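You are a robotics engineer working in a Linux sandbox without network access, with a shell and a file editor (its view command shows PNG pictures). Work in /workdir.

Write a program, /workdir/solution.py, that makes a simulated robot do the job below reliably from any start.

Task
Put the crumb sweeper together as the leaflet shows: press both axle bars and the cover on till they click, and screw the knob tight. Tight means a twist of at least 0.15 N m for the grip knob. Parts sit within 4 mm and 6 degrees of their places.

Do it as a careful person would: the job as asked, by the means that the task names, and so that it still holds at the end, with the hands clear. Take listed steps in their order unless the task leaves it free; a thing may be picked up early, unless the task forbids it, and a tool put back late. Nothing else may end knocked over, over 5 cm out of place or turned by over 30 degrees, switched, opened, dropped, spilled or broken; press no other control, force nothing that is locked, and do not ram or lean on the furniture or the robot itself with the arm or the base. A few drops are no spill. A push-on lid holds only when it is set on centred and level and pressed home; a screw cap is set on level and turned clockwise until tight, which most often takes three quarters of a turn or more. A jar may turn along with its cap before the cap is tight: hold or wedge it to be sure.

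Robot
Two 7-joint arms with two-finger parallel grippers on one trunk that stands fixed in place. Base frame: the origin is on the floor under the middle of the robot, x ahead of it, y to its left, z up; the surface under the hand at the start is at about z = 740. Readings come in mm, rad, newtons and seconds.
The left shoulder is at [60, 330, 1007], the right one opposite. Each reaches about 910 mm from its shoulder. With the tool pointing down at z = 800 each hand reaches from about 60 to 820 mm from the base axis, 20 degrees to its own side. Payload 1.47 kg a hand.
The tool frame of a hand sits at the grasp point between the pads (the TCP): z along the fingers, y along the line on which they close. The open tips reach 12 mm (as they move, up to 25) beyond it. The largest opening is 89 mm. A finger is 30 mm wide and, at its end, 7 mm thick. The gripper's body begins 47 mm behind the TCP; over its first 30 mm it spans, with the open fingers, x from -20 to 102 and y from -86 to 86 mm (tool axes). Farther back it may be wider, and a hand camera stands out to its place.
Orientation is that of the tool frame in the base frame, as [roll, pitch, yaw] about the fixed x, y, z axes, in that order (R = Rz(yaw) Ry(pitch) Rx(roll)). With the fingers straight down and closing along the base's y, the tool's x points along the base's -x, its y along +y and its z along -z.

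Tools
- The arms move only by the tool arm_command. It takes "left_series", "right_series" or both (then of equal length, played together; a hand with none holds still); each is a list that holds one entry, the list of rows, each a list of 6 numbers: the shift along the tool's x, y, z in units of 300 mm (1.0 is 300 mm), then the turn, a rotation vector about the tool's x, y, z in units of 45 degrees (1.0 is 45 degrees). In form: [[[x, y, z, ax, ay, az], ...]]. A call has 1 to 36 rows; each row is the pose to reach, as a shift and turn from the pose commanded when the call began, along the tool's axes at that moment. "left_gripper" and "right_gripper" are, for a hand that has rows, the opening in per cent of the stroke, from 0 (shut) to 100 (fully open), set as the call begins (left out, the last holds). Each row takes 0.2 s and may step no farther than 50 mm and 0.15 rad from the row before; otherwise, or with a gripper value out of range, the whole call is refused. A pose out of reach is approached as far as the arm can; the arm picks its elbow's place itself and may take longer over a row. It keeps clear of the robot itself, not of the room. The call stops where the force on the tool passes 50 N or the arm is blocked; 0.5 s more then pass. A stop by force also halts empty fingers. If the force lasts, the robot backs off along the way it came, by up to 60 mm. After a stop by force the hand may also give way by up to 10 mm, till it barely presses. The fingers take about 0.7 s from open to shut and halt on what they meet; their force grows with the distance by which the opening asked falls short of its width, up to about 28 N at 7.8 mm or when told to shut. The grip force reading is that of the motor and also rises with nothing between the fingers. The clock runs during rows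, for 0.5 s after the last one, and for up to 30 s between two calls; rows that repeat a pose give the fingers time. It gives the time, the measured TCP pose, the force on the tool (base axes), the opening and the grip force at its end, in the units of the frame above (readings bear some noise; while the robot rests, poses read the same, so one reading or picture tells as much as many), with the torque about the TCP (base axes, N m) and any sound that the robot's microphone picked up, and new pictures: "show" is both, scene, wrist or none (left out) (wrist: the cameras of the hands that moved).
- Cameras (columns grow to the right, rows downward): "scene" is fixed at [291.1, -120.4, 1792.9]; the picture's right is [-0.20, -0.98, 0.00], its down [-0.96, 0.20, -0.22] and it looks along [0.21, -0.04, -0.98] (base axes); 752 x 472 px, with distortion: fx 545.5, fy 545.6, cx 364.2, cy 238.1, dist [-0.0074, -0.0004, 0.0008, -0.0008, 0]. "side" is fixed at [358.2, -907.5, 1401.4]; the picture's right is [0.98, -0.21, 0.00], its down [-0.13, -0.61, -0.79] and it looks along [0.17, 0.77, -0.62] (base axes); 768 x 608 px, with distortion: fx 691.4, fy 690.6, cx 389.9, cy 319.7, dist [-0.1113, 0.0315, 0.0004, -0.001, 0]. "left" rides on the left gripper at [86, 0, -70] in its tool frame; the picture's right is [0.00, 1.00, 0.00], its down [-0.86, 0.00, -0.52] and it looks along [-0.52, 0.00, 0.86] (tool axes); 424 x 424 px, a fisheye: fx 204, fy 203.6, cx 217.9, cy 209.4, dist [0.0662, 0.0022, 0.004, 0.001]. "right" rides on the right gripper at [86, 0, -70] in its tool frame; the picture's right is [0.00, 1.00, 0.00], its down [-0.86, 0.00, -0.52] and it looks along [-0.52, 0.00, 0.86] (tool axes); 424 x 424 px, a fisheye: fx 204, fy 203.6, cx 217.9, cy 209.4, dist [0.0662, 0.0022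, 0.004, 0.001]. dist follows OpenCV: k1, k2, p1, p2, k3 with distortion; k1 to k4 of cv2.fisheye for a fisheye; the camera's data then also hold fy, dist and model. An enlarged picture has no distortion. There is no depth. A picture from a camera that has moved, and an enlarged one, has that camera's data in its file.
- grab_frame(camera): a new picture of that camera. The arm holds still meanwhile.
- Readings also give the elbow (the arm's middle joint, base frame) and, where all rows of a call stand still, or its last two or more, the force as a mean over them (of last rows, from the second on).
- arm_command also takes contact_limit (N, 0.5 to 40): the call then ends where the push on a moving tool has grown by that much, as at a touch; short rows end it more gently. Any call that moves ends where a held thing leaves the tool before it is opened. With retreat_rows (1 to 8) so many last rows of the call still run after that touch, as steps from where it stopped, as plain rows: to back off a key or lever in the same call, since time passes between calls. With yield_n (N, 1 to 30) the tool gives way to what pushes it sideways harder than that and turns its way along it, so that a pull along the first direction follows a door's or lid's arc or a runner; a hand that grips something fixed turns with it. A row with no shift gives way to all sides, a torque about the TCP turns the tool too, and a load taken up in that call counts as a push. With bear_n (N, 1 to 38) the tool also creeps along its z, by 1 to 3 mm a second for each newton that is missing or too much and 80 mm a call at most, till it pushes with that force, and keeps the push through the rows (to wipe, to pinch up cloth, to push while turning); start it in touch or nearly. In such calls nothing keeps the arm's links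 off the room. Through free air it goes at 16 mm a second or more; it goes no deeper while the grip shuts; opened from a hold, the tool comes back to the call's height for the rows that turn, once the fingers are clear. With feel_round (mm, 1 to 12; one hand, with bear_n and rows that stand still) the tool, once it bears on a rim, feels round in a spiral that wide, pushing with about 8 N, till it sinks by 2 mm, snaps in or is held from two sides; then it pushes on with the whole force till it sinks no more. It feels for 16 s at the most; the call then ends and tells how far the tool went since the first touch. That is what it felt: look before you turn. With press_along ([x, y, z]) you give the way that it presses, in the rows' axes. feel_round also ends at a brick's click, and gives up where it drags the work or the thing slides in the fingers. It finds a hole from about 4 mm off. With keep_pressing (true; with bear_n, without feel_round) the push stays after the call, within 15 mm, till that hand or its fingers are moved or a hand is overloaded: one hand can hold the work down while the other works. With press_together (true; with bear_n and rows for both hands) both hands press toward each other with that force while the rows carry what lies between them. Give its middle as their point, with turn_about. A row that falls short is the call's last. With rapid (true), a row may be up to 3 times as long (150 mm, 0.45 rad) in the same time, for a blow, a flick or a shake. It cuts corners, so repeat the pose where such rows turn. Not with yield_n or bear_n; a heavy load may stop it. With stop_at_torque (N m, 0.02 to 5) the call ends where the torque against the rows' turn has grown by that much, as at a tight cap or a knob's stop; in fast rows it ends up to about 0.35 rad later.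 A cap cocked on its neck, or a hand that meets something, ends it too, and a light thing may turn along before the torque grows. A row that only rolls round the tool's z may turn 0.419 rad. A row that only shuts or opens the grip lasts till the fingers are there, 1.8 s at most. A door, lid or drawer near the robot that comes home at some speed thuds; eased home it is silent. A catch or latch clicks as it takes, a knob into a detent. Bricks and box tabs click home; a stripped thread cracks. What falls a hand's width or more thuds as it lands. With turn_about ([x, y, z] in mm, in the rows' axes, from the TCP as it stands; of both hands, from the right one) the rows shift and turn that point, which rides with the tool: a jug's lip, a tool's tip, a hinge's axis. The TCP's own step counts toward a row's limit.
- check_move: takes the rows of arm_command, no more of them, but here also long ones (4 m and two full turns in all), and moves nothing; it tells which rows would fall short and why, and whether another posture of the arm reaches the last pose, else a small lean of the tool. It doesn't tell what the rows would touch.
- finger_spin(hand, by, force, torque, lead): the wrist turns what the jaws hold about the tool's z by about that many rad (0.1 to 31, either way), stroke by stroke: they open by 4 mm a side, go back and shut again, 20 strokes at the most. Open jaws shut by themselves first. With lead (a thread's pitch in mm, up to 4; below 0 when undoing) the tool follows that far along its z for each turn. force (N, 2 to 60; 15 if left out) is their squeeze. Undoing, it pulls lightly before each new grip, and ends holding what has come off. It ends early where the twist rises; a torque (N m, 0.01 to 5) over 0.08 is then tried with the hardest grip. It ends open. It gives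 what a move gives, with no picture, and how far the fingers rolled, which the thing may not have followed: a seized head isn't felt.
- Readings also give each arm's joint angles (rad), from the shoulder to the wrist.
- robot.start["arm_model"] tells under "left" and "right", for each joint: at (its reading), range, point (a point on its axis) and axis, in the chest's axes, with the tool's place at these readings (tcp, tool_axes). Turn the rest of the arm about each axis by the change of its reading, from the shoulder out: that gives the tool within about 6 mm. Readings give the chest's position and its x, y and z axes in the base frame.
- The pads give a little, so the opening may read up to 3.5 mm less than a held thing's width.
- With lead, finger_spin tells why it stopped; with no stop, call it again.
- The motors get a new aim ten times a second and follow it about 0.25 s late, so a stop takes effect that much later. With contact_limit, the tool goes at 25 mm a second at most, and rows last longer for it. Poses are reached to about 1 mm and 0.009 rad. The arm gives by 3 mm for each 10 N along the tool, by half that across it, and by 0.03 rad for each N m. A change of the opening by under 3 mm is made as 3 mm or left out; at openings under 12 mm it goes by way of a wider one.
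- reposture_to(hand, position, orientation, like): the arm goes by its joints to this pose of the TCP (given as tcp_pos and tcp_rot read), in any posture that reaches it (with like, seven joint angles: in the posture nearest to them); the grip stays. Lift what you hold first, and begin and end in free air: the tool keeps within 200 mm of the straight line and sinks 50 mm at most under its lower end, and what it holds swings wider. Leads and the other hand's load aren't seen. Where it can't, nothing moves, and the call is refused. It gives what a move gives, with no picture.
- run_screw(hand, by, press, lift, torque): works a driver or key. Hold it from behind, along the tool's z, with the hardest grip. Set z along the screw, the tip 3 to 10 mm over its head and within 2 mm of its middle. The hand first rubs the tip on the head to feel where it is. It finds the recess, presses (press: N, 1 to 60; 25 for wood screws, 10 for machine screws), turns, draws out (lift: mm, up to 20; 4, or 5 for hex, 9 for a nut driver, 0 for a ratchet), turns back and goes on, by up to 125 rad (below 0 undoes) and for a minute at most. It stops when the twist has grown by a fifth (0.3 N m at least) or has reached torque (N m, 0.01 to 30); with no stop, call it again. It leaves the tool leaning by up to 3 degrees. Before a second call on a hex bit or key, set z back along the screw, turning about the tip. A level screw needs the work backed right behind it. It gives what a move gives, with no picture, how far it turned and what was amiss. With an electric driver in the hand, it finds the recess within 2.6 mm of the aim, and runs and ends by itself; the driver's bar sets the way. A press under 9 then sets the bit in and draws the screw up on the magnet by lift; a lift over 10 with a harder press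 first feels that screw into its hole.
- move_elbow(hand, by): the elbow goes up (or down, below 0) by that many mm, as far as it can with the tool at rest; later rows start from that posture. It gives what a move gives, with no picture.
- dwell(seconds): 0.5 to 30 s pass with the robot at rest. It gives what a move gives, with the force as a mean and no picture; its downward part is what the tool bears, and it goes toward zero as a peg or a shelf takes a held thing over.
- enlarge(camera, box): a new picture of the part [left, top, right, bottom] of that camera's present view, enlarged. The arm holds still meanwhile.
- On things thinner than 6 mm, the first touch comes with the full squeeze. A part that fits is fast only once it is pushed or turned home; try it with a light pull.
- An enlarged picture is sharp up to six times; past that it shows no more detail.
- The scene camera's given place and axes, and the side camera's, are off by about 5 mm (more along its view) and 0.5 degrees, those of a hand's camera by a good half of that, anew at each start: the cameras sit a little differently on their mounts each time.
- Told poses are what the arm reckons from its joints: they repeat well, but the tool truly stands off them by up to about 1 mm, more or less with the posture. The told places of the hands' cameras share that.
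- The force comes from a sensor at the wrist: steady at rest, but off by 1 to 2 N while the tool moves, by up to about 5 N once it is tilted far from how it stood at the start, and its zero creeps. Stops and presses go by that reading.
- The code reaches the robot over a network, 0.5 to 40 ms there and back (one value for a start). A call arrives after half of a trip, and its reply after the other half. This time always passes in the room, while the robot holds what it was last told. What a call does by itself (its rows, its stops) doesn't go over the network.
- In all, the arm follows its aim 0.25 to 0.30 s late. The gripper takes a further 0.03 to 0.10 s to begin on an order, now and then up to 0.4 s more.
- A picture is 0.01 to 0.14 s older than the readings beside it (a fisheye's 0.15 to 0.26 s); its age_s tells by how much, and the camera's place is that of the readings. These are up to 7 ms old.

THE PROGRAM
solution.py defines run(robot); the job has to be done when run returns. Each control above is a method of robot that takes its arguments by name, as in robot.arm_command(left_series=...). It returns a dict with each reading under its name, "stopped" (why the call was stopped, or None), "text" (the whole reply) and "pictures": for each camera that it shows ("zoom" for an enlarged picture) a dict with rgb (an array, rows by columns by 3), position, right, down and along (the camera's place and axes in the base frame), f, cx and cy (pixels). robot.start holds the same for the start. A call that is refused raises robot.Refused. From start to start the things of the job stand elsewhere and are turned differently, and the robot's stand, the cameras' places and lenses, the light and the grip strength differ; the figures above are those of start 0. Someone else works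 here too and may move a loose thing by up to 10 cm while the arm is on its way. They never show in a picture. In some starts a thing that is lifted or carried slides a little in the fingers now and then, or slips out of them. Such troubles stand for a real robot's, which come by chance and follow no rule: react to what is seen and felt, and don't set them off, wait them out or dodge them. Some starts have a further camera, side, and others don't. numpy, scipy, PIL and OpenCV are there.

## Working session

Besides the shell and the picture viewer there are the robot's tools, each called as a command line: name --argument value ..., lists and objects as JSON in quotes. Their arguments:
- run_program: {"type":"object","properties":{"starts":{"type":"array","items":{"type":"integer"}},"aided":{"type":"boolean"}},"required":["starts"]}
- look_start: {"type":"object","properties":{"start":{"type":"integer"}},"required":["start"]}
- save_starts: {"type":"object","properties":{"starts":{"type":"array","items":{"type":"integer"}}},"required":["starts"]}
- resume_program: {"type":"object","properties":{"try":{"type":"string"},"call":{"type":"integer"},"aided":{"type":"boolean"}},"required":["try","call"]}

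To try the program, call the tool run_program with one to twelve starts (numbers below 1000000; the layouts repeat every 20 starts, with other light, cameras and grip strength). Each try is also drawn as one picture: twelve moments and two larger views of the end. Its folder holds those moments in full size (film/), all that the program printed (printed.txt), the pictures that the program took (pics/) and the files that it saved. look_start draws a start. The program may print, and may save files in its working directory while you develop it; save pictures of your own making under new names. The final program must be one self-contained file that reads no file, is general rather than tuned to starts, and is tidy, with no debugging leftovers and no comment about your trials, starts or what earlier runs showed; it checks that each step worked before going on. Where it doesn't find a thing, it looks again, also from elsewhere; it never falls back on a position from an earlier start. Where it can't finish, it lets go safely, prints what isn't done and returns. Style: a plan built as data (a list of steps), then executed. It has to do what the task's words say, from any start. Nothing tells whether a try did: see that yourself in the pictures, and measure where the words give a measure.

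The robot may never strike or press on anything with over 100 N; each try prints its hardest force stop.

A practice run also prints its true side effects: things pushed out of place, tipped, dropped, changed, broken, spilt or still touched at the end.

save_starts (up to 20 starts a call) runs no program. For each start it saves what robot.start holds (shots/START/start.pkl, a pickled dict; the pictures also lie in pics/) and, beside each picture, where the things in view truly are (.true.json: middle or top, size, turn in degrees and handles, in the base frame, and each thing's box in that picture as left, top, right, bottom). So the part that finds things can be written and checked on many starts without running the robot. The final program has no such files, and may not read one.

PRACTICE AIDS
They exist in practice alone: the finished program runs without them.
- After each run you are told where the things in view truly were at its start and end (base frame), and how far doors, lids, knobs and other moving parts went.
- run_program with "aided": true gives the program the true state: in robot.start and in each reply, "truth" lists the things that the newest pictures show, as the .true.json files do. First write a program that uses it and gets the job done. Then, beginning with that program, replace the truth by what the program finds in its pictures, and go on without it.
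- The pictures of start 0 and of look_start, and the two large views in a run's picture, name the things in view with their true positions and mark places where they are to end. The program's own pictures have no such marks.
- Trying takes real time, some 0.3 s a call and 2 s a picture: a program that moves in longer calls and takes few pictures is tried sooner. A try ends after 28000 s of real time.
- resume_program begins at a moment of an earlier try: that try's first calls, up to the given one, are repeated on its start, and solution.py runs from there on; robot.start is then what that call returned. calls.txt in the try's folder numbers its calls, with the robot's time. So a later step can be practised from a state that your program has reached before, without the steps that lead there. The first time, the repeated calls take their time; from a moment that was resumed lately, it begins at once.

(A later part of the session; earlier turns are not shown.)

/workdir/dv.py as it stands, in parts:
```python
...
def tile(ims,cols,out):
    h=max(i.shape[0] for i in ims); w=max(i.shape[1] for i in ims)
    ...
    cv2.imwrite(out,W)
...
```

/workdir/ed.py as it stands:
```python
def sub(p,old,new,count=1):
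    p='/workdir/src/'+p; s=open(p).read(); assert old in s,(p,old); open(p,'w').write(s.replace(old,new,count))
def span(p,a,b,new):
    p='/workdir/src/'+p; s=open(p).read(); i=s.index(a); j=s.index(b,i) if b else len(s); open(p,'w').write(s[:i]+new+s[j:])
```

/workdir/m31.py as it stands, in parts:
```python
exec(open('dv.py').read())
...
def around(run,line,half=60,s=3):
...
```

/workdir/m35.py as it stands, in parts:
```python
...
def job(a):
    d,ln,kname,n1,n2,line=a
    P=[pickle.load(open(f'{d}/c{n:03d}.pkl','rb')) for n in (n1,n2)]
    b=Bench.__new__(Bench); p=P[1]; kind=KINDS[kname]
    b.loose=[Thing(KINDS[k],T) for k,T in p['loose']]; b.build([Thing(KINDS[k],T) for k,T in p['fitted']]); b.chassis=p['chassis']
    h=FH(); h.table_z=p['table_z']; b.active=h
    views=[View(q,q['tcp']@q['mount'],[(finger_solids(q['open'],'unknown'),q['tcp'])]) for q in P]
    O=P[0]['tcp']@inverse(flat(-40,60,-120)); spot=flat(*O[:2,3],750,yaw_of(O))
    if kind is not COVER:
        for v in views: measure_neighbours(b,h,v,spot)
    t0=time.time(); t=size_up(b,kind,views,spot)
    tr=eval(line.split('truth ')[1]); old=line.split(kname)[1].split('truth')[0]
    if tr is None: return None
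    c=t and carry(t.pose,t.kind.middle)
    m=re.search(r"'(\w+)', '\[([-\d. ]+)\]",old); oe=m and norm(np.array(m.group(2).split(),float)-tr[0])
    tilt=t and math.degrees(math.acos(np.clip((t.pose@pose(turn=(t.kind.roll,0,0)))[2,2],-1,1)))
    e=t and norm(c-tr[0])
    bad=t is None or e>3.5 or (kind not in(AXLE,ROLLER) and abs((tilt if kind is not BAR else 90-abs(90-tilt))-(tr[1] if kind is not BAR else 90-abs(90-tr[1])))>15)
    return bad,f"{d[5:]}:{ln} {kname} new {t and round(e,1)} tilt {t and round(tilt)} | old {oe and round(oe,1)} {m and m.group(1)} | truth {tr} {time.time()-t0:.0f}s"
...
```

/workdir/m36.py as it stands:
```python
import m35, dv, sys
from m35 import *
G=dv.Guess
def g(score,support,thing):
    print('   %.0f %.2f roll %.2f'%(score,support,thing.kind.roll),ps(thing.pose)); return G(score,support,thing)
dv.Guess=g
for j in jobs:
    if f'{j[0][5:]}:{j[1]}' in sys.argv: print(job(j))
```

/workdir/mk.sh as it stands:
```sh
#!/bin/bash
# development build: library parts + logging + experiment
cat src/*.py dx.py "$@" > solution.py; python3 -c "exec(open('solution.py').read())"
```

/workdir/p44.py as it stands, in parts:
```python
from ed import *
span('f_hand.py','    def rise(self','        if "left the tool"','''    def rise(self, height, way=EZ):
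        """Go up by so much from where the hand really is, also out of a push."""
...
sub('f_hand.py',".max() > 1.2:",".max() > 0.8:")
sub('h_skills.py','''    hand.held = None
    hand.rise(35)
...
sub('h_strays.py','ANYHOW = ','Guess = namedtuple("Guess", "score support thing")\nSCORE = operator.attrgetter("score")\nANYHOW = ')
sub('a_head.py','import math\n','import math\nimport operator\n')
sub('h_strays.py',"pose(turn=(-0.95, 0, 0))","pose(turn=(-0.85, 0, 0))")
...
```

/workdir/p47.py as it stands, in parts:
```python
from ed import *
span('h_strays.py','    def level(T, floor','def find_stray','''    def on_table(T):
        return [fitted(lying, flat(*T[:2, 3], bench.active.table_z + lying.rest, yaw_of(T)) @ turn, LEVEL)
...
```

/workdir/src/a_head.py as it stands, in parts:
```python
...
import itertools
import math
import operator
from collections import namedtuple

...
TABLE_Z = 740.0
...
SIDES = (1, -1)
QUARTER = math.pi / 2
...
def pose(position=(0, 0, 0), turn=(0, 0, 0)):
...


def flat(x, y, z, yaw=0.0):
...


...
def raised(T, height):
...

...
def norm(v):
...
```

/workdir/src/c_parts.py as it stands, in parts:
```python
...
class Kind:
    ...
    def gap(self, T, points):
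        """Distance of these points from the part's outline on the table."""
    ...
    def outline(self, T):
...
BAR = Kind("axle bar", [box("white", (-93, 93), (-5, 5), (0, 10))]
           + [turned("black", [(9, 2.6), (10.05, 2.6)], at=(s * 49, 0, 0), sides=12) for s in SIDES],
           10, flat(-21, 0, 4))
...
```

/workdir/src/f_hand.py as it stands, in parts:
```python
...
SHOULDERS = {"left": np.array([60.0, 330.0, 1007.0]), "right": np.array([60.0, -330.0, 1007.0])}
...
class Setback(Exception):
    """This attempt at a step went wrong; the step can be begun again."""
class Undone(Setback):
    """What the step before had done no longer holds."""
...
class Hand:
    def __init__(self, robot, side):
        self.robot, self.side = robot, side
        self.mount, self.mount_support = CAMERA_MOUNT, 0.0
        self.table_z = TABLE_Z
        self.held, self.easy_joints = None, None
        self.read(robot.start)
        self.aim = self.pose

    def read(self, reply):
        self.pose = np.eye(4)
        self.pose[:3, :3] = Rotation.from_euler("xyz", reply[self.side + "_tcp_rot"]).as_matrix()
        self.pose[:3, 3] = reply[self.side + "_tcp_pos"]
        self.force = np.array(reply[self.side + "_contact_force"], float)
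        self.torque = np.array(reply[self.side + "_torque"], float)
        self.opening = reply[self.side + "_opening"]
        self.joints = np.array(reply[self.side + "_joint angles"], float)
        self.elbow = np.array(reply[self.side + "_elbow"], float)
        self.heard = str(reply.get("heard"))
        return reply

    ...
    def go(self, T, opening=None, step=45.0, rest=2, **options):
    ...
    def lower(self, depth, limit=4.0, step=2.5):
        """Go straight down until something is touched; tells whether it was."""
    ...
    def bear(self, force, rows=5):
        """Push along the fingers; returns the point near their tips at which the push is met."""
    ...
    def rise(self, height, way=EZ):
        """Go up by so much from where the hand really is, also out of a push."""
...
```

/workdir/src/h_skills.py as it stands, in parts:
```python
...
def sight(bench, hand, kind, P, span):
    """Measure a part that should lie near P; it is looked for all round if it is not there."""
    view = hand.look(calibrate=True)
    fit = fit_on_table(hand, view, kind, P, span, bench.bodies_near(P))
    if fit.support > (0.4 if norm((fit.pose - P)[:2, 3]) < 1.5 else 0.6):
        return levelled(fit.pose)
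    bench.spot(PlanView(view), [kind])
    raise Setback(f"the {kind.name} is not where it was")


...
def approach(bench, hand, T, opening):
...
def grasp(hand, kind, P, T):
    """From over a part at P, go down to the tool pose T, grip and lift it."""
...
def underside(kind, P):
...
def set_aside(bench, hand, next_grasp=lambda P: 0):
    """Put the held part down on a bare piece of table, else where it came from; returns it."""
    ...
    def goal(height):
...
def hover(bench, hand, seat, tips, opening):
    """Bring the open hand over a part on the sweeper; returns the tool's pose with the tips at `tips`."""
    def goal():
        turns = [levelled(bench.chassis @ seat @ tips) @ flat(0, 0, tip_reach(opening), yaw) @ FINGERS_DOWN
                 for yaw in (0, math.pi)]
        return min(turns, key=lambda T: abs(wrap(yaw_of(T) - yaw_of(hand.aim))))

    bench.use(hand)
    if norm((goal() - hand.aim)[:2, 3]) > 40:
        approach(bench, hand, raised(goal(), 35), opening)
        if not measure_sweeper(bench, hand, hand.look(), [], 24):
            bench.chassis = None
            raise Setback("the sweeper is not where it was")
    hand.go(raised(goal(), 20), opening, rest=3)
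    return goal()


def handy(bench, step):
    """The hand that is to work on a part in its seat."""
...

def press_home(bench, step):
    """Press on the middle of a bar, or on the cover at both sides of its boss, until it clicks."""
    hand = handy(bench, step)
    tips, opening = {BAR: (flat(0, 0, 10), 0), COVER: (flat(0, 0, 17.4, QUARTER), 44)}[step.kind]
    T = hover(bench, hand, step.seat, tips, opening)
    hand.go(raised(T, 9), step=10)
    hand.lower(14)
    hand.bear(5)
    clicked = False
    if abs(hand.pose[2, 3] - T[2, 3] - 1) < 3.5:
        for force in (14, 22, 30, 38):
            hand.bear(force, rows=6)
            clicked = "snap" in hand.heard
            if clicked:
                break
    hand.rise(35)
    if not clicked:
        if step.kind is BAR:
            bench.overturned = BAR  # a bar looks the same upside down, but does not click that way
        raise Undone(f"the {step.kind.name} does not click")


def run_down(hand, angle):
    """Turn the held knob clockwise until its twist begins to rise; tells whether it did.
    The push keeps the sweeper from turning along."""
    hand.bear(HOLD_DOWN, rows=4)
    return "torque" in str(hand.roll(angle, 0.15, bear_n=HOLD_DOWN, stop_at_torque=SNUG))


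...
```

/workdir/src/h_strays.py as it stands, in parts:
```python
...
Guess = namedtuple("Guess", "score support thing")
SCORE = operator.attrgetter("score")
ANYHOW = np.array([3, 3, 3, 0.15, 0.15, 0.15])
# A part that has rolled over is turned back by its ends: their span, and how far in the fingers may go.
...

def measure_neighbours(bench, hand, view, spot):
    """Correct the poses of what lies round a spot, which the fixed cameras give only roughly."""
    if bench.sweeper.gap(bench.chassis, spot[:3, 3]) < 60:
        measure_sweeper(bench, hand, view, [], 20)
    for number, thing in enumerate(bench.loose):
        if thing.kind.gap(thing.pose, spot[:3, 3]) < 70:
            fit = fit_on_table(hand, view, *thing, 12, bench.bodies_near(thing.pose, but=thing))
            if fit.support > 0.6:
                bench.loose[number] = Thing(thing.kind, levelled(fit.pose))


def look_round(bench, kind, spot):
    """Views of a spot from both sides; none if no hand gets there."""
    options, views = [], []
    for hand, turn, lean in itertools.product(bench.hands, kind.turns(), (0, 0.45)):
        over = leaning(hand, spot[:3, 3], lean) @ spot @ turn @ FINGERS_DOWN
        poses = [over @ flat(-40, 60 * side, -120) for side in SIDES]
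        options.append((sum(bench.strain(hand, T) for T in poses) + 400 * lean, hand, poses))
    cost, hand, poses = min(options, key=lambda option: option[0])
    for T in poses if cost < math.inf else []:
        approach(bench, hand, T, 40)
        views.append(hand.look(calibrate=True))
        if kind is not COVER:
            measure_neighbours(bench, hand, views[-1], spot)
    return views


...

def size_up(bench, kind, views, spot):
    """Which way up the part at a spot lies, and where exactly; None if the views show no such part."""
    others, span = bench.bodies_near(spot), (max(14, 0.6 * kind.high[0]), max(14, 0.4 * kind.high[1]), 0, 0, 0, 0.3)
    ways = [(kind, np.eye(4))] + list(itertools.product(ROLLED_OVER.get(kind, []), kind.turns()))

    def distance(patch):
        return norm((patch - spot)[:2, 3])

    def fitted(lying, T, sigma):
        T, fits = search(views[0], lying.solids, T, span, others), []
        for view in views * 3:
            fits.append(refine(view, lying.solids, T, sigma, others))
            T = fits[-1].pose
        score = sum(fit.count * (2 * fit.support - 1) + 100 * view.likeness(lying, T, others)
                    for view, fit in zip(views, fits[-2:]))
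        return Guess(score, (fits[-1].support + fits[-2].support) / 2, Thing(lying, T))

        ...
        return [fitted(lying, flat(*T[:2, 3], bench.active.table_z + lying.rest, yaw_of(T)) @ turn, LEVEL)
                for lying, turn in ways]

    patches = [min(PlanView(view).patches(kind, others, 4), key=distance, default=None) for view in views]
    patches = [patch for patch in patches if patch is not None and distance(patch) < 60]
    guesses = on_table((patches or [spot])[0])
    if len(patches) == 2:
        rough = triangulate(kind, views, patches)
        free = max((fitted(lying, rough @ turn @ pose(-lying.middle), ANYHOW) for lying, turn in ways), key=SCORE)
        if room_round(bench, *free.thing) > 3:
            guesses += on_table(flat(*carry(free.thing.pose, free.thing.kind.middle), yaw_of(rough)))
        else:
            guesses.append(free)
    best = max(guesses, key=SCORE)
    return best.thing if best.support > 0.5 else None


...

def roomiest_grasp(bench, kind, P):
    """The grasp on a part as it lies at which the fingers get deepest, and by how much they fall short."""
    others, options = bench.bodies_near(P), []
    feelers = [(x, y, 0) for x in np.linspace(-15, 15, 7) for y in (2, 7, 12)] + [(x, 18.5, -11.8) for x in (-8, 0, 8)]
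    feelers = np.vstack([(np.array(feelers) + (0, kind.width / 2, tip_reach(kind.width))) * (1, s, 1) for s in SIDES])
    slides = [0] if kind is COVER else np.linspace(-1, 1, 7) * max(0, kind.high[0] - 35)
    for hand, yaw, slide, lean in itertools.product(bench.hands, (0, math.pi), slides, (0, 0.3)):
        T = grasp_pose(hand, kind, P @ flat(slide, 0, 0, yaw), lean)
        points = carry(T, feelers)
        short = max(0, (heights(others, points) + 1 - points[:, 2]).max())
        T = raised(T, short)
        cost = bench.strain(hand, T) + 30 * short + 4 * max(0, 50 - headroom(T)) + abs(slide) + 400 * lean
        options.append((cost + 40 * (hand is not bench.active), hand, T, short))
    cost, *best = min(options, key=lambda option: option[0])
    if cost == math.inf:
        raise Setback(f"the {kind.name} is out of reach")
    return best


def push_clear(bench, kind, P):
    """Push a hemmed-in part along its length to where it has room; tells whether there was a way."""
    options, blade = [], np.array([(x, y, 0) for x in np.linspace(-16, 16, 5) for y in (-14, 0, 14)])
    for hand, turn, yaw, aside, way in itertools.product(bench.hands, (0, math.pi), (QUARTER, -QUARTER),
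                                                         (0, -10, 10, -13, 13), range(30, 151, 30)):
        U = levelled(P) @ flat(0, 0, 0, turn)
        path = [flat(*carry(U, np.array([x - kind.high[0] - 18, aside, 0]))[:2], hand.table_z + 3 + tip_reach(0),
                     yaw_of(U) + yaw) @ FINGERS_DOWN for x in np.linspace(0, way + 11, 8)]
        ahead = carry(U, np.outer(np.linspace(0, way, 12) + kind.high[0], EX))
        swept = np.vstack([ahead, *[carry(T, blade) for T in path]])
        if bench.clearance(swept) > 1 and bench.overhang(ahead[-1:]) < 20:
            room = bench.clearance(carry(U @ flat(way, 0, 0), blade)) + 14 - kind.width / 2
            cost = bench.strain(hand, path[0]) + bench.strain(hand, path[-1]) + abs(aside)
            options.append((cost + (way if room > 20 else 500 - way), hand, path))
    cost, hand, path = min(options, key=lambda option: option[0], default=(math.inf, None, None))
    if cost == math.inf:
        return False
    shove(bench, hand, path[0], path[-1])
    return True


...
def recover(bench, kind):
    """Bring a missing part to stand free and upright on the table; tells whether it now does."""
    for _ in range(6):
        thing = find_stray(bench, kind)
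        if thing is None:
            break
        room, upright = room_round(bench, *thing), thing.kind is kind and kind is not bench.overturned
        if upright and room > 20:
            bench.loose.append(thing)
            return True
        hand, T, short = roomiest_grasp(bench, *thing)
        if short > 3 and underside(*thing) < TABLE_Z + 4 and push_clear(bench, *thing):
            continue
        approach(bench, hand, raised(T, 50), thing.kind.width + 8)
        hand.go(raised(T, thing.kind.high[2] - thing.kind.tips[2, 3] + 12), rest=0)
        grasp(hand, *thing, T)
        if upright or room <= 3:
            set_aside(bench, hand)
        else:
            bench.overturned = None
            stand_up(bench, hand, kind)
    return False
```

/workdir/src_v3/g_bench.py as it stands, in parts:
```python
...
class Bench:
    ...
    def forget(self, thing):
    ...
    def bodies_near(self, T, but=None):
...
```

```bash
cd /workdir && python3 - <<'E'
from ed import *
sub('h_strays.py','''    best = max(guesses, key=SCORE)
    return''','''    best = surest(guesses)
    return''')
sub('h_strays.py','''        free = max((fitted(lying, rough @ turn @ pose(-lying.middle), ANYHOW) for lying, turn in ways), key=SCORE)''','''        free = surest([fitted(lying, rough @ turn @ pose(-lying.middle), ANYHOW) for lying, turn in ways])''')
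sub('h_strays.py','''        return Guess(score, (fits''','''        return Guess(score - 200 * (1 - T[2, 2]), (fits''')
sub('h_strays.py','''SCORE = operator.attrgetter("score")
''','')
sub('a_head.py','''import operator
''','')
sub('h_strays.py','''def size_up(''','''def surest(guesses):
    """Of the guesses that explain about the most, the one with the fewest edges astray."""
    enough = max(guess.score for guess in guesses) - 50
    return max(guesses, key=lambda guess: (guess.score > enough, guess.support))


def size_up(''')
E
time python3 m35.py
```

```text
BAD  019_start1:509 crumb pan new 5.4 tilt 152 | old 23.1 rolled0 | truth ([372.0, -4.0, 779.0], 0) 5s
BAD  019_start1:527 crumb pan new 0.5 tilt 89 | old 0.5 rolled0 | truth ([373.0, 2.0, 776.0], 43) 5s
BAD  019_start6:881 axle bar new 1.0 tilt 91 | old 1.0 up | truth ([427.0, -67.0, 765.0], 180) 4s
BAD  019_start8:606 crumb pan new None tilt None | old 2.1 rolled0 | truth ([521.0, 118.0, 752.0], 180) 2s
BAD  021_start3:649 axle bar new 0.6 tilt 90 | old 21.4 rolled0 | truth ([546.0, 19.0, 745.0], 0) 3s
BAD  021_start3:666 axle bar new 0.3 tilt 90 | old 18.2 up | truth ([546.0, 19.0, 745.0], 0) 3s
ok   021_start3:963 grip knob new 2.3 tilt 72 | old None None | truth ([397.0, 28.0, 760.0], 71) 27s
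ok   021_start3:971 grip knob new 2.8 tilt 72 | old None None | truth ([397.0, 28.0, 760.0], 71) 29s
BAD  023_start10:444 axle bar new 4.0 tilt 90 | old 3.9 rolled0 | truth ([482.0, 1.0, 745.0], 90) 4s
BAD  023_start10:460 axle bar new 3.9 tilt 90 | old 4.0 rolled0 | truth ([484.0, 81.0, 745.0], 90) 4s
BAD  023_start10:496 axle bar new 3.6 tilt 90 | old 3.6 rolled0 | truth ([482.0, 1.0, 745.0], 90) 4s
BAD  023_start10:533 axle bar new 3.9 tilt 90 | old 3.9 rolled0 | truth ([483.0, 1.0, 745.0], 90) 4s
BAD  023_start11:476 axle bar new 1.6 tilt 95 | old 1.4 rolled0 | truth ([506.0, -151.0, 745.0], 0) 3s
BAD  023_start11:625 axle bar new 1.7 tilt 91 | old 1.3 up | truth ([656.0, -258.0, 745.0], 0) 4s
BAD  023_start3:489 axle bar new 0.7 tilt 90 | old 18.1 up | truth ([480.0, -71.0, 745.0], 0) 3s
BAD  023_start3:506 axle bar new 6.7 tilt 94 | old 4.6 up | truth ([480.0, -71.0, 745.0], 0) 3s
ok   023_start3:523 axle bar new 0.8 tilt 0 | old 6.7 rolled0 | truth ([480.0, -71.0, 745.0], 0) 5s
BAD  026_start10:597 crumb pan new 1.9 tilt 160 | old 6.2 up | truth ([702.0, -66.0, 778.0], 41) 4s
BAD  026_start10:612 crumb pan new 1.1 tilt 118 | old 1.1 rolled0 | truth ([702.0, -69.0, 777.0], 62) 4s
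BAD  026_start10:631 crumb pan new 4.4 tilt 17 | old 18.8 rolled0 | truth ([702.0, -76.0, 776.0], 16) 5s
BAD  026_start10:649 crumb pan new 3.8 tilt 17 | old 5.3 up | truth ([702.0, -71.0, 775.0], 17) 5s
BAD  026_start5:107 wheel axle new None tilt None | old None None | truth ([421.0, -40.0, 749.0], 0) 1s
216 19
real	8m47.481s
user	16m26.962s
sys	0m41.231s
```

```bash
cd /workdir && cat > m37.py <<'E'
import m35, dv, sys
from m35 import *
want='019_start1:509 019_start1:527 019_start6:881 019_start8:606 021_start3:649 021_start3:666 023_start11:476 023_start11:625 023_start3:489 023_start3:506 026_start10:597 026_start10:612 026_start5:107'.split()
dv.surest=lambda g:max(g,key=lambda q:q.score)
for j in jobs:
    if f'{j[0][5:]}:{j[1]}' in want: print(job(j))
E
python3 m37.py; python3 m36.py 021_start3:649 023_start11:625
```

```text
(True, '019_start1:509 crumb pan new 5.4 tilt 152 | old 23.1 rolled0 | truth ([372.0, -4.0, 779.0], 0) 4s')
(True, '019_start1:527 crumb pan new 0.5 tilt 89 | old 0.5 rolled0 | truth ([373.0, 2.0, 776.0], 43) 5s')
(False, '019_start6:881 axle bar new 0.9 tilt 1 | old 1.0 up | truth ([427.0, -67.0, 765.0], 180) 3s')
(True, '019_start8:606 crumb pan new None tilt None | old 2.1 rolled0 | truth ([521.0, 118.0, 752.0], 180) 2s')
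(False, '021_start3:649 axle bar new 0.5 tilt 0 | old 21.4 rolled0 | truth ([546.0, 19.0, 745.0], 0) 2s')
(False, '021_start3:666 axle bar new 0.4 tilt 0 | old 18.2 up | truth ([546.0, 19.0, 745.0], 0) 3s')
(True, '023_start11:476 axle bar new 1.5 tilt 86 | old 1.4 rolled0 | truth ([506.0, -151.0, 745.0], 0) 3s')
(False, '023_start11:625 axle bar new 1.3 tilt 0 | old 1.3 up | truth ([656.0, -258.0, 745.0], 0) 5s')
(False, '023_start3:489 axle bar new 0.6 tilt 0 | old 18.1 up | truth ([480.0, -71.0, 745.0], 0) 4s')
(False, '023_start3:506 axle bar new 0.9 tilt 0 | old 4.6 up | truth ([480.0, -71.0, 745.0], 0) 3s')
(True, '026_start10:597 crumb pan new None tilt None | old 6.2 up | truth ([702.0, -66.0, 778.0], 41) 5s')
(True, '026_start10:612 crumb pan new 1.1 tilt 118 | old 1.1 rolled0 | truth ([702.0, -69.0, 777.0], 62) 4s')
(True, '026_start5:107 wheel axle new None tilt None | old None None | truth ([421.0, -40.0, 749.0], 0) 1s')
   341 0.84 roll 0.00 [546.27 19.32 740.33] yaw 156.70 tilt 0.01
   309 0.84 roll 1.57 [546.16 19.40 745.35] yaw 156.70 tilt 0.00
   308 0.84 roll 1.57 [546.15 19.35 745.35] yaw -23.29 tilt 0.00
   11 0.49 roll 0.00 [552.49 10.61 756.56] yaw 156.18 tilt 13.90
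   -21 0.53 roll 1.57 [543.66 15.23 760.15] yaw 156.82 tilt 9.83
   -4 0.53 roll 1.57 [543.68 15.14 760.26] yaw -22.47 tilt 11.12
(True, '021_start3:649 axle bar new 0.6 tilt 90 | old 21.4 rolled0 | truth ([546.0, 19.0, 745.0], 0) 2s')
   404 0.77 roll 0.00 [655.28 -256.92 740.34] yaw -179.26 tilt 0.01
   365 0.76 roll 1.57 [655.86 -256.87 745.40] yaw -179.27 tilt 0.00
   377 0.77 roll 1.57 [655.91 -256.92 745.40] yaw 0.74 tilt 0.00
   407 0.77 roll 0.00 [655.03 -257.63 738.82] yaw -179.07 tilt 1.36
   368 0.85 roll 1.57 [657.10 -256.85 745.56] yaw -179.80 tilt 1.73
   365 0.77 roll 1.57 [657.19 -256.77 746.00] yaw 0.34 tilt 1.53
(True, '023_start11:625 axle bar new 1.7 tilt 91 | old 1.3 up | truth ([656.0, -258.0, 745.0], 0) 3s')
```

```bash
cd /workdir && python3 - <<'E'
from ed import *
sub('h_strays.py','''    best = surest(guesses)
    return''','''    best = max(guesses, key=SCORE)
    return''')
sub('h_strays.py','''        free = surest([fitted(lying, rough @ turn @ pose(-lying.middle), ANYHOW) for lying, turn in ways])''','''        free = max((fitted(lying, rough @ turn @ pose(-lying.middle), ANYHOW) for lying, turn in ways), key=SCORE)''')
sub('h_strays.py','''        return Guess(score - 200 * (1 - T[2, 2]), (fits''','''        rarity = 200 * (1 - T[2, 2]) + 60 * (lying.roll == math.pi)
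        return Guess(score - rarity, (fits''')
sub('h_strays.py','''ANYHOW =''','''SCORE = operator.attrgetter("score")
ANYHOW =''')
sub('a_head.py','''import math
''','''import math
import operator
''')
span('h_strays.py','def surest(','def size_up(','')

# pressing: shut fingers, beside the cover's boss; sounds are gathered
sub('f_hand.py','''        self.held, self.easy_joints = None, None
''','''        self.held, self.easy_joints, self.heard = None, None, []
''')
sub('f_hand.py','''        self.heard = str(reply.get("heard"))
''','''        self.heard += re.findall("snap|pop", str(reply.get("heard")))
''')
sub('a_head.py','''import operator
''','''import operator
import re
''')
span('h_skills.py','def press_home(','def run_down(','''def press_home(bench, step):
    """Press with the shut fingers on the middle of a bar, or beside the cover's boss, until it clicks."""
    hand = handy(bench, step)
    spots = [flat(0, 0, 10)] if step.kind is BAR else [flat(34 * s, 0, 17.4, QUARTER) for s in SIDES]
    tips = min(spots, key=lambda spot: norm((bench.chassis @ spot)[:3, 3] - SHOULDERS[hand.side]))
    T = hover(bench, hand, step.seat, tips, 0)
    hand.go(raised(T, 9), step=10)
    hand.heard.clear()
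    hand.lower(14)
    hand.bear(5)
    if abs(hand.pose[2, 3] - T[2, 3] - 1) < 3.5:
        for force in (14, 22, 30, 38):
            if not hand.heard:
                hand.bear(force, rows=6)
    hand.rise(35)
    if hand.heard[-1:] == ["pop"]:
        raise Setback(f"the {step.kind.name} has come loose again")
    if not hand.heard:
        if step.kind is BAR:
            bench.overturned = BAR  # a bar looks the same upside down, but does not click that way
        raise Undone(f"the {step.kind.name} does not click")


''')
E
grep -n "hover<press_home" -B6 runs/026_start8/log.txt | tail -8 | cut -c1-200
```

```text
--
420-#289 463s grip<release<lay_in r [558.00 -118.50 802.20] yaw -2.23 tilt 0.25 F [0.4 0.3 0.2] T [-0.03  0.1   0.02] o 40.0 q7 0.01
421-#290 464s rise<release<lay_in r [556.80 -118.90 836.60] yaw -2.18 tilt 0.27 F [0.6 0.2 0.1] T [-0.03  0.13  0.02] o 40.0 q7 0.05
422-#291 pic right look<lay_in<run
423-      fit measure_sweeper [557.22 -118.62 740.67] yaw 87.59 tilt 0.08 sup 0.85 n 491
424-      fit lay_in [0.02 -0.22 15.87] yaw -0.01 tilt 0.04 sup 0.82 n 425
425-      AGREE 1.00
426:#292 466s hover<press_home<run r [557.40 -118.70 817.00] yaw -2.23 tilt 0.03 F [0.6 0.1 0.3] T [-0.02  0.12  0.01] o 44.0 q7 0.04
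```

```bash
cd /workdir && python3 - <<'E'
from ed import *
sub('h_skills.py','''    hand.go(raised(goal(), 20), opening, rest=3)
    return goal()
''','''    hand.go(raised(goal(), 35), opening, rest=3)
    hand.go(raised(goal(), 20), rest=1)
    return goal()
''')
sub('h_skills.py','''    """Bring the open hand over a part''','''    """Bring the empty hand over a part''')
sub('h_skills.py','''< 1.5 else 0.6):''','''< 1.5 else 0.55):''')
E
grep -n "STRAY\|DROPPED\|SETBACK\|== PICK\|PUSHED\|BEAR comb" runs/026_start16/log.txt | cut -c1-200 | head -50; ls runs/026_start16 | head -50
```

```text
6:== PICK wheel axle left lean 0
23:DROPPED wheel axle by
24:SETBACK injected
38:STRAY wheel axle ('up', '[586.58 61.21 748.79] yaw 164.39 tilt 0.00', 'room 4') truth ([587.0, 61.0, 749.0], 96)
43:PUSHED True
55:STRAY wheel axle ('up', '[528.54 77.96 748.73] yaw 164.15 tilt 0.01', 'room 0') truth ([529.0, 77.0, 749.0], 90)
56:PUSHED False
62:SETBACK the fingers have missed the wheel axle
75:STRAY wheel axle ('up', '[528.39 77.86 748.59] yaw 164.13 tilt 0.01', 'room 0') truth ([529.0, 77.0, 749.0], 90)
76:PUSHED False
82:SETBACK the fingers have missed the wheel axle
95:STRAY wheel axle ('up', '[528.67 77.70 748.66] yaw 164.30 tilt 0.00', 'room 0') truth ([529.0, 77.0, 749.0], 90)
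96:PUSHED False
102:SETBACK the fingers have missed the wheel axle
115:STRAY wheel axle ('up', '[528.58 77.63 748.61] yaw 164.05 tilt 0.00', 'room 0') truth ([529.0, 77.0, 749.0], 90)
116:PUSHED False
122:SETBACK the fingers have missed the wheel axle
135:STRAY wheel axle ('up', '[528.55 78.15 748.62] yaw 164.07 tilt 0.00', 'room 0') truth ([529.0, 77.0, 749.0], 90)
136:PUSHED False
142:SETBACK the fingers have missed the wheel axle
c003.pkl
c004.pkl
c006.pkl
c008.pkl
c019.pkl
c020.pkl
c022.pkl
c024.pkl
c030.pkl
c031.pkl
c033.pkl
c035.pkl
c043.pkl
c044.pkl
c046.pkl
c048.pkl
c056.pkl
c057.pkl
c059.pkl
c061.pkl
c069.pkl
c070.pkl
c072.pkl
c074.pkl
c082.pkl
c083.pkl
c085.pkl
c087.pkl
calls.txt
film
film.png
log.txt
pics
printed.txt
solution.py
```

```bash
cd /workdir && python3 - <<'E'
exec(open('m31.py').read().split("if __name__")[0])
tile(around('026_start16',38,110,2)+around('026_start16',55,110,2),4,'v/a.png')
E
```

```text
(no output)
```

View /workdir/v/a.png

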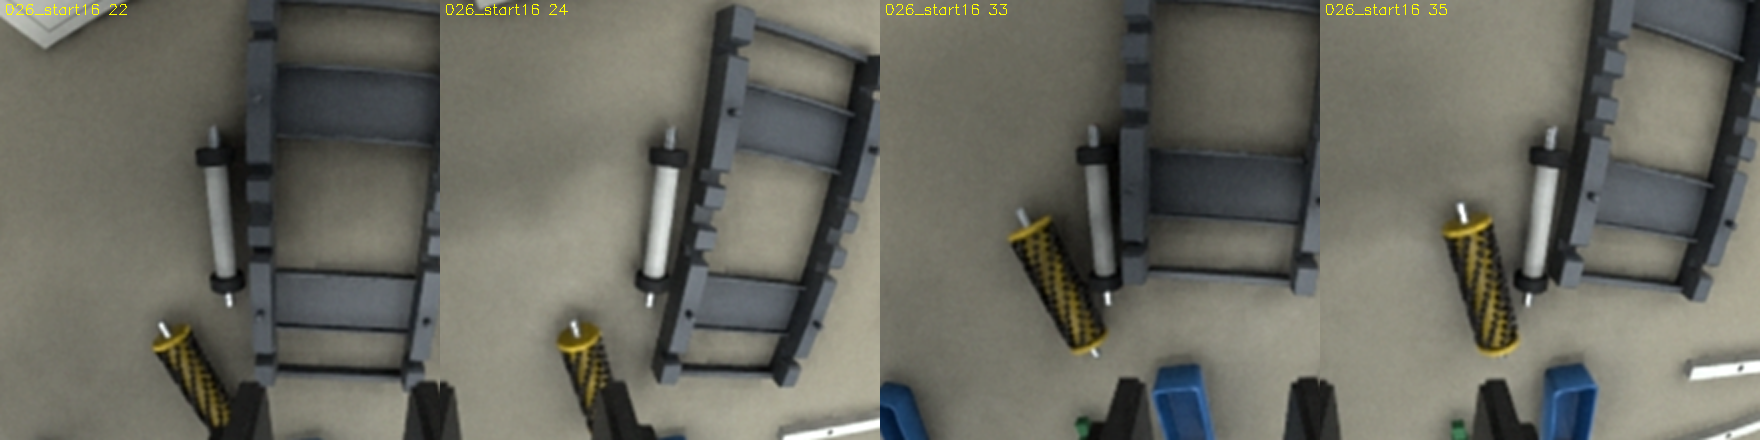

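```bash
cd /workdir && python3 - <<'E'
from ed import *
sub('h_strays.py','''def measure_neighbours(bench, hand, view, spot):''','''def measure_neighbours(bench, hand, view, spot, radius):''')
sub('h_strays.py','''spot[:3, 3]) < 60:
        measure_sweeper''','''spot[:3, 3]) < radius:
        measure_sweeper''')
sub('h_strays.py','''spot[:3, 3]) < 70:''','''spot[:3, 3]) < radius:''')
sub('h_strays.py','''measure_neighbours(bench, hand, views[-1], spot)''','''measure_neighbours(bench, hand, views[-1], spot, max(70, kind.high[0] + 30))''')
sub('h_strays.py','''def roomiest_grasp(bench, kind, P):
    """The grasp on a part as it lies at which the fingers get deepest, and by how much they fall short."""
    others, options = bench.bodies_near(P), []
''','''def roomiest_grasp(bench, thing):
    """The grasp on a part as it lies at which the fingers get deepest, and by how much they fall short."""
    kind, P = thing
    others, options = bench.bodies_near(P, but=thing), []
''')
sub('h_strays.py','''def push_clear(bench, kind, P):
    """Push a hemmed-in part along its length to where it has room; tells whether there was a way."""
''','''def take_up(bench, hand, thing, T):
    approach(bench, hand, raised(T, 50), thing.kind.width + 8)
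    hand.go(raised(T, thing.kind.high[2] - thing.kind.tips[2, 3] + 12), rest=0)
    grasp(hand, *thing, T)


def move_neighbour(bench, stray):
    """Set the nearest loose part aside from one that is hemmed in; tells whether there was one."""
    gaps = [thing.kind.gap(thing.pose, stray.kind.outline(stray.pose)).min() for thing in bench.loose]
    if min(gaps, default=math.inf) > 35:
        return False
    neighbour = bench.loose[np.argmin(gaps)]
    bench.loose.append(stray)
    try:
        hand, T, _ = roomiest_grasp(bench, neighbour)
        take_up(bench, hand, neighbour, T)
        bench.forget(neighbour)
        bench.loose.append(set_aside(bench, hand))
    finally:
        bench.forget(stray)
    return True


def push_clear(bench, kind, P, all_the_way):
    """Push a hemmed-in part along its length toward where it has room; tells whether there was a way."""
''')
sub('h_strays.py','''            options.append((cost + (way if room > 20 else 500 - way), hand, path))
''','''            if room > 20 or not all_the_way:
                options.append((cost + (way if all_the_way else -way), hand, path))
''')
span('h_strays.py','''        hand, T, short = roomiest_grasp(bench, *thing)''','''        if upright or room <= 3:''','''        hand, T, short = roomiest_grasp(bench, thing)
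        if short > 3 and underside(*thing) < TABLE_Z + 4:
            if push_clear(bench, *thing, True) or move_neighbour(bench, thing) or push_clear(bench, *thing, False):
                continue
        take_up(bench, hand, thing, T)
''')
sub('h_strays.py','''    for _ in range(6):
        thing = find_stray''','''    for _ in range(8):
        thing = find_stray''')
E
sed -i 's/measure_neighbours(b,h,v,spot)/measure_neighbours(b,h,v,spot,max(70,kind.high[0]+30))/' m35.py
./mk.sh e6.py
```

```text
(no output)
```

```bash
cd /workdir && ./mk.sh && cat sm.py
```

```text
import sys,re,glob
for d in sorted(glob.glob('runs/%s_*'%sys.argv[1])):
    L=open(d+'/log.txt').read().split('\n')
    bears=[l for l in L if 'BEAR' in l and 'knob' not in l]
    picks=[l[8:] for l in L if l.startswith('== PICK')]
    tq=[re.search(r' T \[(.*?)\]',l).group(1).split()[-1] for l in L if 'roll<turn_tight' in l]
    kh=[l.split()[4].rstrip(']') if l.split()[2]!='[' else l.split()[5].rstrip(']') for l in L if 'fit knob_height' in l]
    print(d[5:],'picks',len(picks),'lean',[p for p in picks if not p.endswith('lean 0')],'bears',len(bears),'strokes',len(kh)-1,'knob z',kh[-1:],'tq',tq,L[-2][:20])
    for i,l in enumerate(L):
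        if 'SETBACK' in l or 'REFUSED' in l: print('    ',i+1,l[:100])
        elif ('left the tool' in l and 'press_home' not in l) or 'passed its limit' in l or 'blocked' in l or 'thud' in l or 'crack' in l: print('    ',i+1,l[:90],'...',l[l.find('q7'):][:120])
```

run_program --starts '[150,152,153,157]'

```text
start 150: the program ran to its end; ended at 656 s after 416 calls; force stops 0; side effects: none; picture: runs/027_start150/film.png
truly, at the start (base frame, mm): sweeper chassis middle [697.0, -101.0, 754.0], turned 92.0 degrees; wheel axle middle [512.0, -196.0, 749.0], turned -13.0 degrees; brush roller middle [764.0, 57.0, 752.0], turned -130.0 degrees; crumb pan middle [611.0, 196.0, 752.0], turned 15.0 degrees; wheel axle middle [634.0, 86.0, 749.0], turned -118.0 degrees; brush roller middle [490.0, 98.0, 752.0], turned -164.0 degrees; crumb pan middle [744.0, 182.0, 752.0], turned -139.0 degrees; brush comb middle [421.0, 156.0, 751.0], turned 24.0 degrees; axle bar middle [475.0, -6.0, 745.0], turned 158.0 degrees; axle bar middle [398.0, -207.0, 745.0], turned -79.0 degrees; sweeper cover middle [647.0, -381.0, 762.0], turned -82.0 degrees; grip knob middle [496.0, -303.0, 757.0], turned -57.0 degrees
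truly, at the end (base frame, mm): sweeper chassis middle [709.0, -100.0, 754.0], turned 87.0 degrees; wheel axle middle [714.0, -23.0, 749.0], turned -93.0 degrees; crumb pan middle [711.0, -52.0, 755.0], turned 86.0 degrees; wheel axle middle [704.0, -177.0, 749.0], turned -93.0 degrees; brush roller middle [710.0, -81.0, 752.0], turned 87.0 degrees; crumb pan middle [706.0, -150.0, 755.0], turned -93.0 degrees; brush comb middle [709.0, -100.0, 758.0], turned -94.0 degrees; axle bar middle [669.0, -98.0, 765.0], turned -93.0 degrees; axle bar middle [750.0, -103.0, 765.0], turned -93.0 degrees; sweeper cover middle [709.0, -100.0, 778.0], turned -93.0 degrees; grip knob middle [709.0, -100.0, 806.0], turned -59.0 degrees; toothpick pot middle [480.0, 765.0, 770.0], turned -90.0 degrees; soy sauce cruet middle [520.0, 850.0, 783.0], turned -90.0 degrees; white dish middle [685.0, 695.0, 748.0], turned -90.0 degrees
The sweeper is put together and its knob is tight.

start 152: the program ran to its end; ended at 612 s after 390 calls; force stops 0; side effects: none; picture: runs/027_start152/film.png
truly, at the start (base frame, mm): sweeper chassis middle [539.0, -232.0, 754.0], turned -86.0 degrees; wheel axle middle [618.0, -35.0, 749.0], turned -105.0 degrees; brush roller middle [536.0, 178.0, 752.0], turned 59.0 degrees; crumb pan middle [528.0, -42.0, 752.0], turned -2.0 degrees; wheel axle middle [641.0, 104.0, 749.0], turned 180.0 degrees; brush roller middle [560.0, 43.0, 752.0], turned 58.0 degrees; crumb pan middle [741.0, -17.0, 752.0], turned -73.0 degrees; brush comb middle [437.0, 59.0, 751.0], turned -81.0 degrees; axle bar middle [693.0, -220.0, 745.0], turned -34.0 degrees; axle bar middle [398.0, -288.0, 745.0], turned 106.0 degrees; sweeper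 cover middle [697.0, -510.0, 762.0], turned 172.0 degrees; grip knob middle [506.0, -511.0, 757.0], turned -126.0 degrees
truly, at the end (base frame, mm): sweeper chassis middle [544.0, -226.0, 754.0], turned -86.0 degrees; brush roller middle [546.0, -246.0, 752.0], turned 94.0 degrees; crumb pan middle [540.0, -178.0, 755.0], turned -85.0 degrees; wheel axle middle [550.0, -303.0, 749.0], turned -86.0 degrees; brush roller middle [543.0, -207.0, 752.0], turned 94.0 degrees; crumb pan middle [547.0, -276.0, 755.0], turned -86.0 degrees; brush comb middle [545.0, -226.0, 758.0], turned -86.0 degrees; sweeper cover middle [544.0, -226.0, 778.0], turned -86.0 degrees; grip knob middle [544.0, -226.0, 806.0], turned -117.0 degrees; toothpick pot middle [430.0, 665.0, 770.0], turned -90.0 degrees; soy sauce cruet middle [470.0, 750.0, 783.0], turned -90.0 degrees; vinegar cruet middle [560.0, 745.0, 783.0], turned -90.0 degrees; white dish middle [635.0, 595.0, 748.0], turned -90.0 degrees
The sweeper is put together and its knob is tight.

start 153: the program ran to its end; ended at 532 s after 357 calls; force stops 0; side effects: none; picture: runs/027_start153/film.png
truly, at the start (base frame, mm): sweeper chassis middle [525.0, -20.0, 754.0], turned -84.0 degrees; wheel axle middle [516.0, 130.0, 749.0], turned 91.0 degrees; brush roller middle [648.0, -29.0, 752.0], turned -113.0 degrees; crumb pan middle [523.0, 317.0, 752.0], turned 47.0 degrees; wheel axle middle [460.0, 164.0, 749.0], turned 89.0 degrees; brush roller middle [674.0, 162.0, 752.0], turned -76.0 degrees; crumb pan middle [672.0, 66.0, 752.0], turned 143.0 degrees; brush comb middle [684.0, 265.0, 751.0], turned 171.0 degrees; axle bar middle [441.0, -92.0, 745.0], turned -86.0 degrees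; axle bar middle [387.0, 8.0, 745.0], turned -94.0 degrees; sweeper cover middle [626.0, -331.0, 762.0], turned 103.0 degrees; grip knob middle [419.0, -238.0, 757.0], turned 25.0 degrees; leaflet middle [836.0, -189.0, 873.0], turned -91.0 degrees
truly, at the end (base frame, mm): sweeper chassis middle [536.0, -20.0, 754.0], turned -85.0 degrees; wheel axle middle [543.0, -97.0, 749.0], turned 95.0 degrees; brush roller middle [537.0, -39.0, 752.0], turned -85.0 degrees; crumb pan middle [531.0, 29.0, 755.0], turned 96.0 degrees; wheel axle middle [528.0, 56.0, 749.0], turned 95.0 degrees; brush roller middle [533.0, -1.0, 752.0], turned -85.0 degrees; crumb pan middle [540.0, -70.0, 755.0], turned 95.0 degrees; brush comb middle [536.0, -20.0, 758.0], turned 95.0 degrees; axle bar middle [495.0, -24.0, 765.0], turned -85.0 degrees; axle bar middle [577.0, -17.0, 765.0], turned -85.0 degrees; sweeper cover middle [536.0, -20.0, 778.0], turned 95.0 degrees; grip knob middle [536.0, -20.0, 806.0], turned 81.0 degrees; toothpick pot middle [430.0, 815.0, 770.0], turned -90.0 degrees; tasting cup middle [405.0, -840.0, 757.0], turned -90.0 degrees; white dish middle [635.0, 745.0, 748.0], turned -90.0 degrees; funnel lid middle [495.0, -850.0, 748.0], turned -90.0 degrees
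The sweeper is put together and its knob is tight.

start 157: the program ran to its end; ended at 552 s after 362 calls; force stops 0; side effects: none; picture: runs/027_start157/film.png
truly, at the start (base frame, mm): sweeper chassis middle [419.0, -79.0, 754.0], turned 0.0 degrees; wheel axle middle [369.0, 9.0, 749.0], turned -97.0 degrees; brush roller middle [632.0, -83.0, 752.0], turned -81.0 degrees; crumb pan middle [669.0, 186.0, 752.0], turned -123.0 degrees; wheel axle middle [320.0, 115.0, 749.0], turned 169.0 degrees; brush roller middle [501.0, 63.0, 752.0], turned -122.0 degrees; crumb pan middle [612.0, 60.0, 752.0], turned -91.0 degrees; brush comb middle [403.0, 204.0, 751.0], turned 107.0 degrees; axle bar middle [440.0, -294.0, 745.0], turned 45.0 degrees; axle bar middle [298.0, -82.0, 745.0], turned 91.0 degrees; sweeper cover middle [630.0, -405.0, 762.0], turned -98.0 degrees; grip knob middle [551.0, -219.0, 757.0], turned -168.0 degrees; leaflet middle [858.0, -166.0, 873.0], turned -86.0 degrees
truly, at the end (base frame, mm): sweeper chassis middle [423.0, -75.0, 754.0], turned 2.0 degrees; wheel axle middle [500.0, -74.0, 749.0], turned -178.0 degrees; brush roller middle [404.0, -77.0, 752.0], turned 2.0 degrees; crumb pan middle [374.0, -78.0, 755.0], turned -178.0 degrees; wheel axle middle [346.0, -78.0, 749.0], turned -178.0 degrees; brush roller middle [442.0, -76.0, 752.0], turned -178.0 degrees; crumb pan middle [472.0, -75.0, 755.0], turned 1.0 degrees; brush comb middle [423.0, -76.0, 758.0], turned -178.0 degrees; axle bar middle [424.0, -116.0, 765.0], turned 2.0 degrees; axle bar middle [422.0, -34.0, 765.0], turned -178.0 degrees; sweeper cover middle [423.0, -75.0, 778.0], turned 2.0 degrees; grip knob middle [423.0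, -75.0, 806.0], turned -120.0 degrees; toothpick pot middle [380.0, 715.0, 770.0], turned -90.0 degrees; white dish middle [585.0, 645.0, 748.0], turned -90.0 degrees; vinegar cruet middle [510.0, 795.0, 783.0], turned -90.0 degrees
put in the cover: the cover is not where it was
The sweeper is put together and its knob is tight.
```

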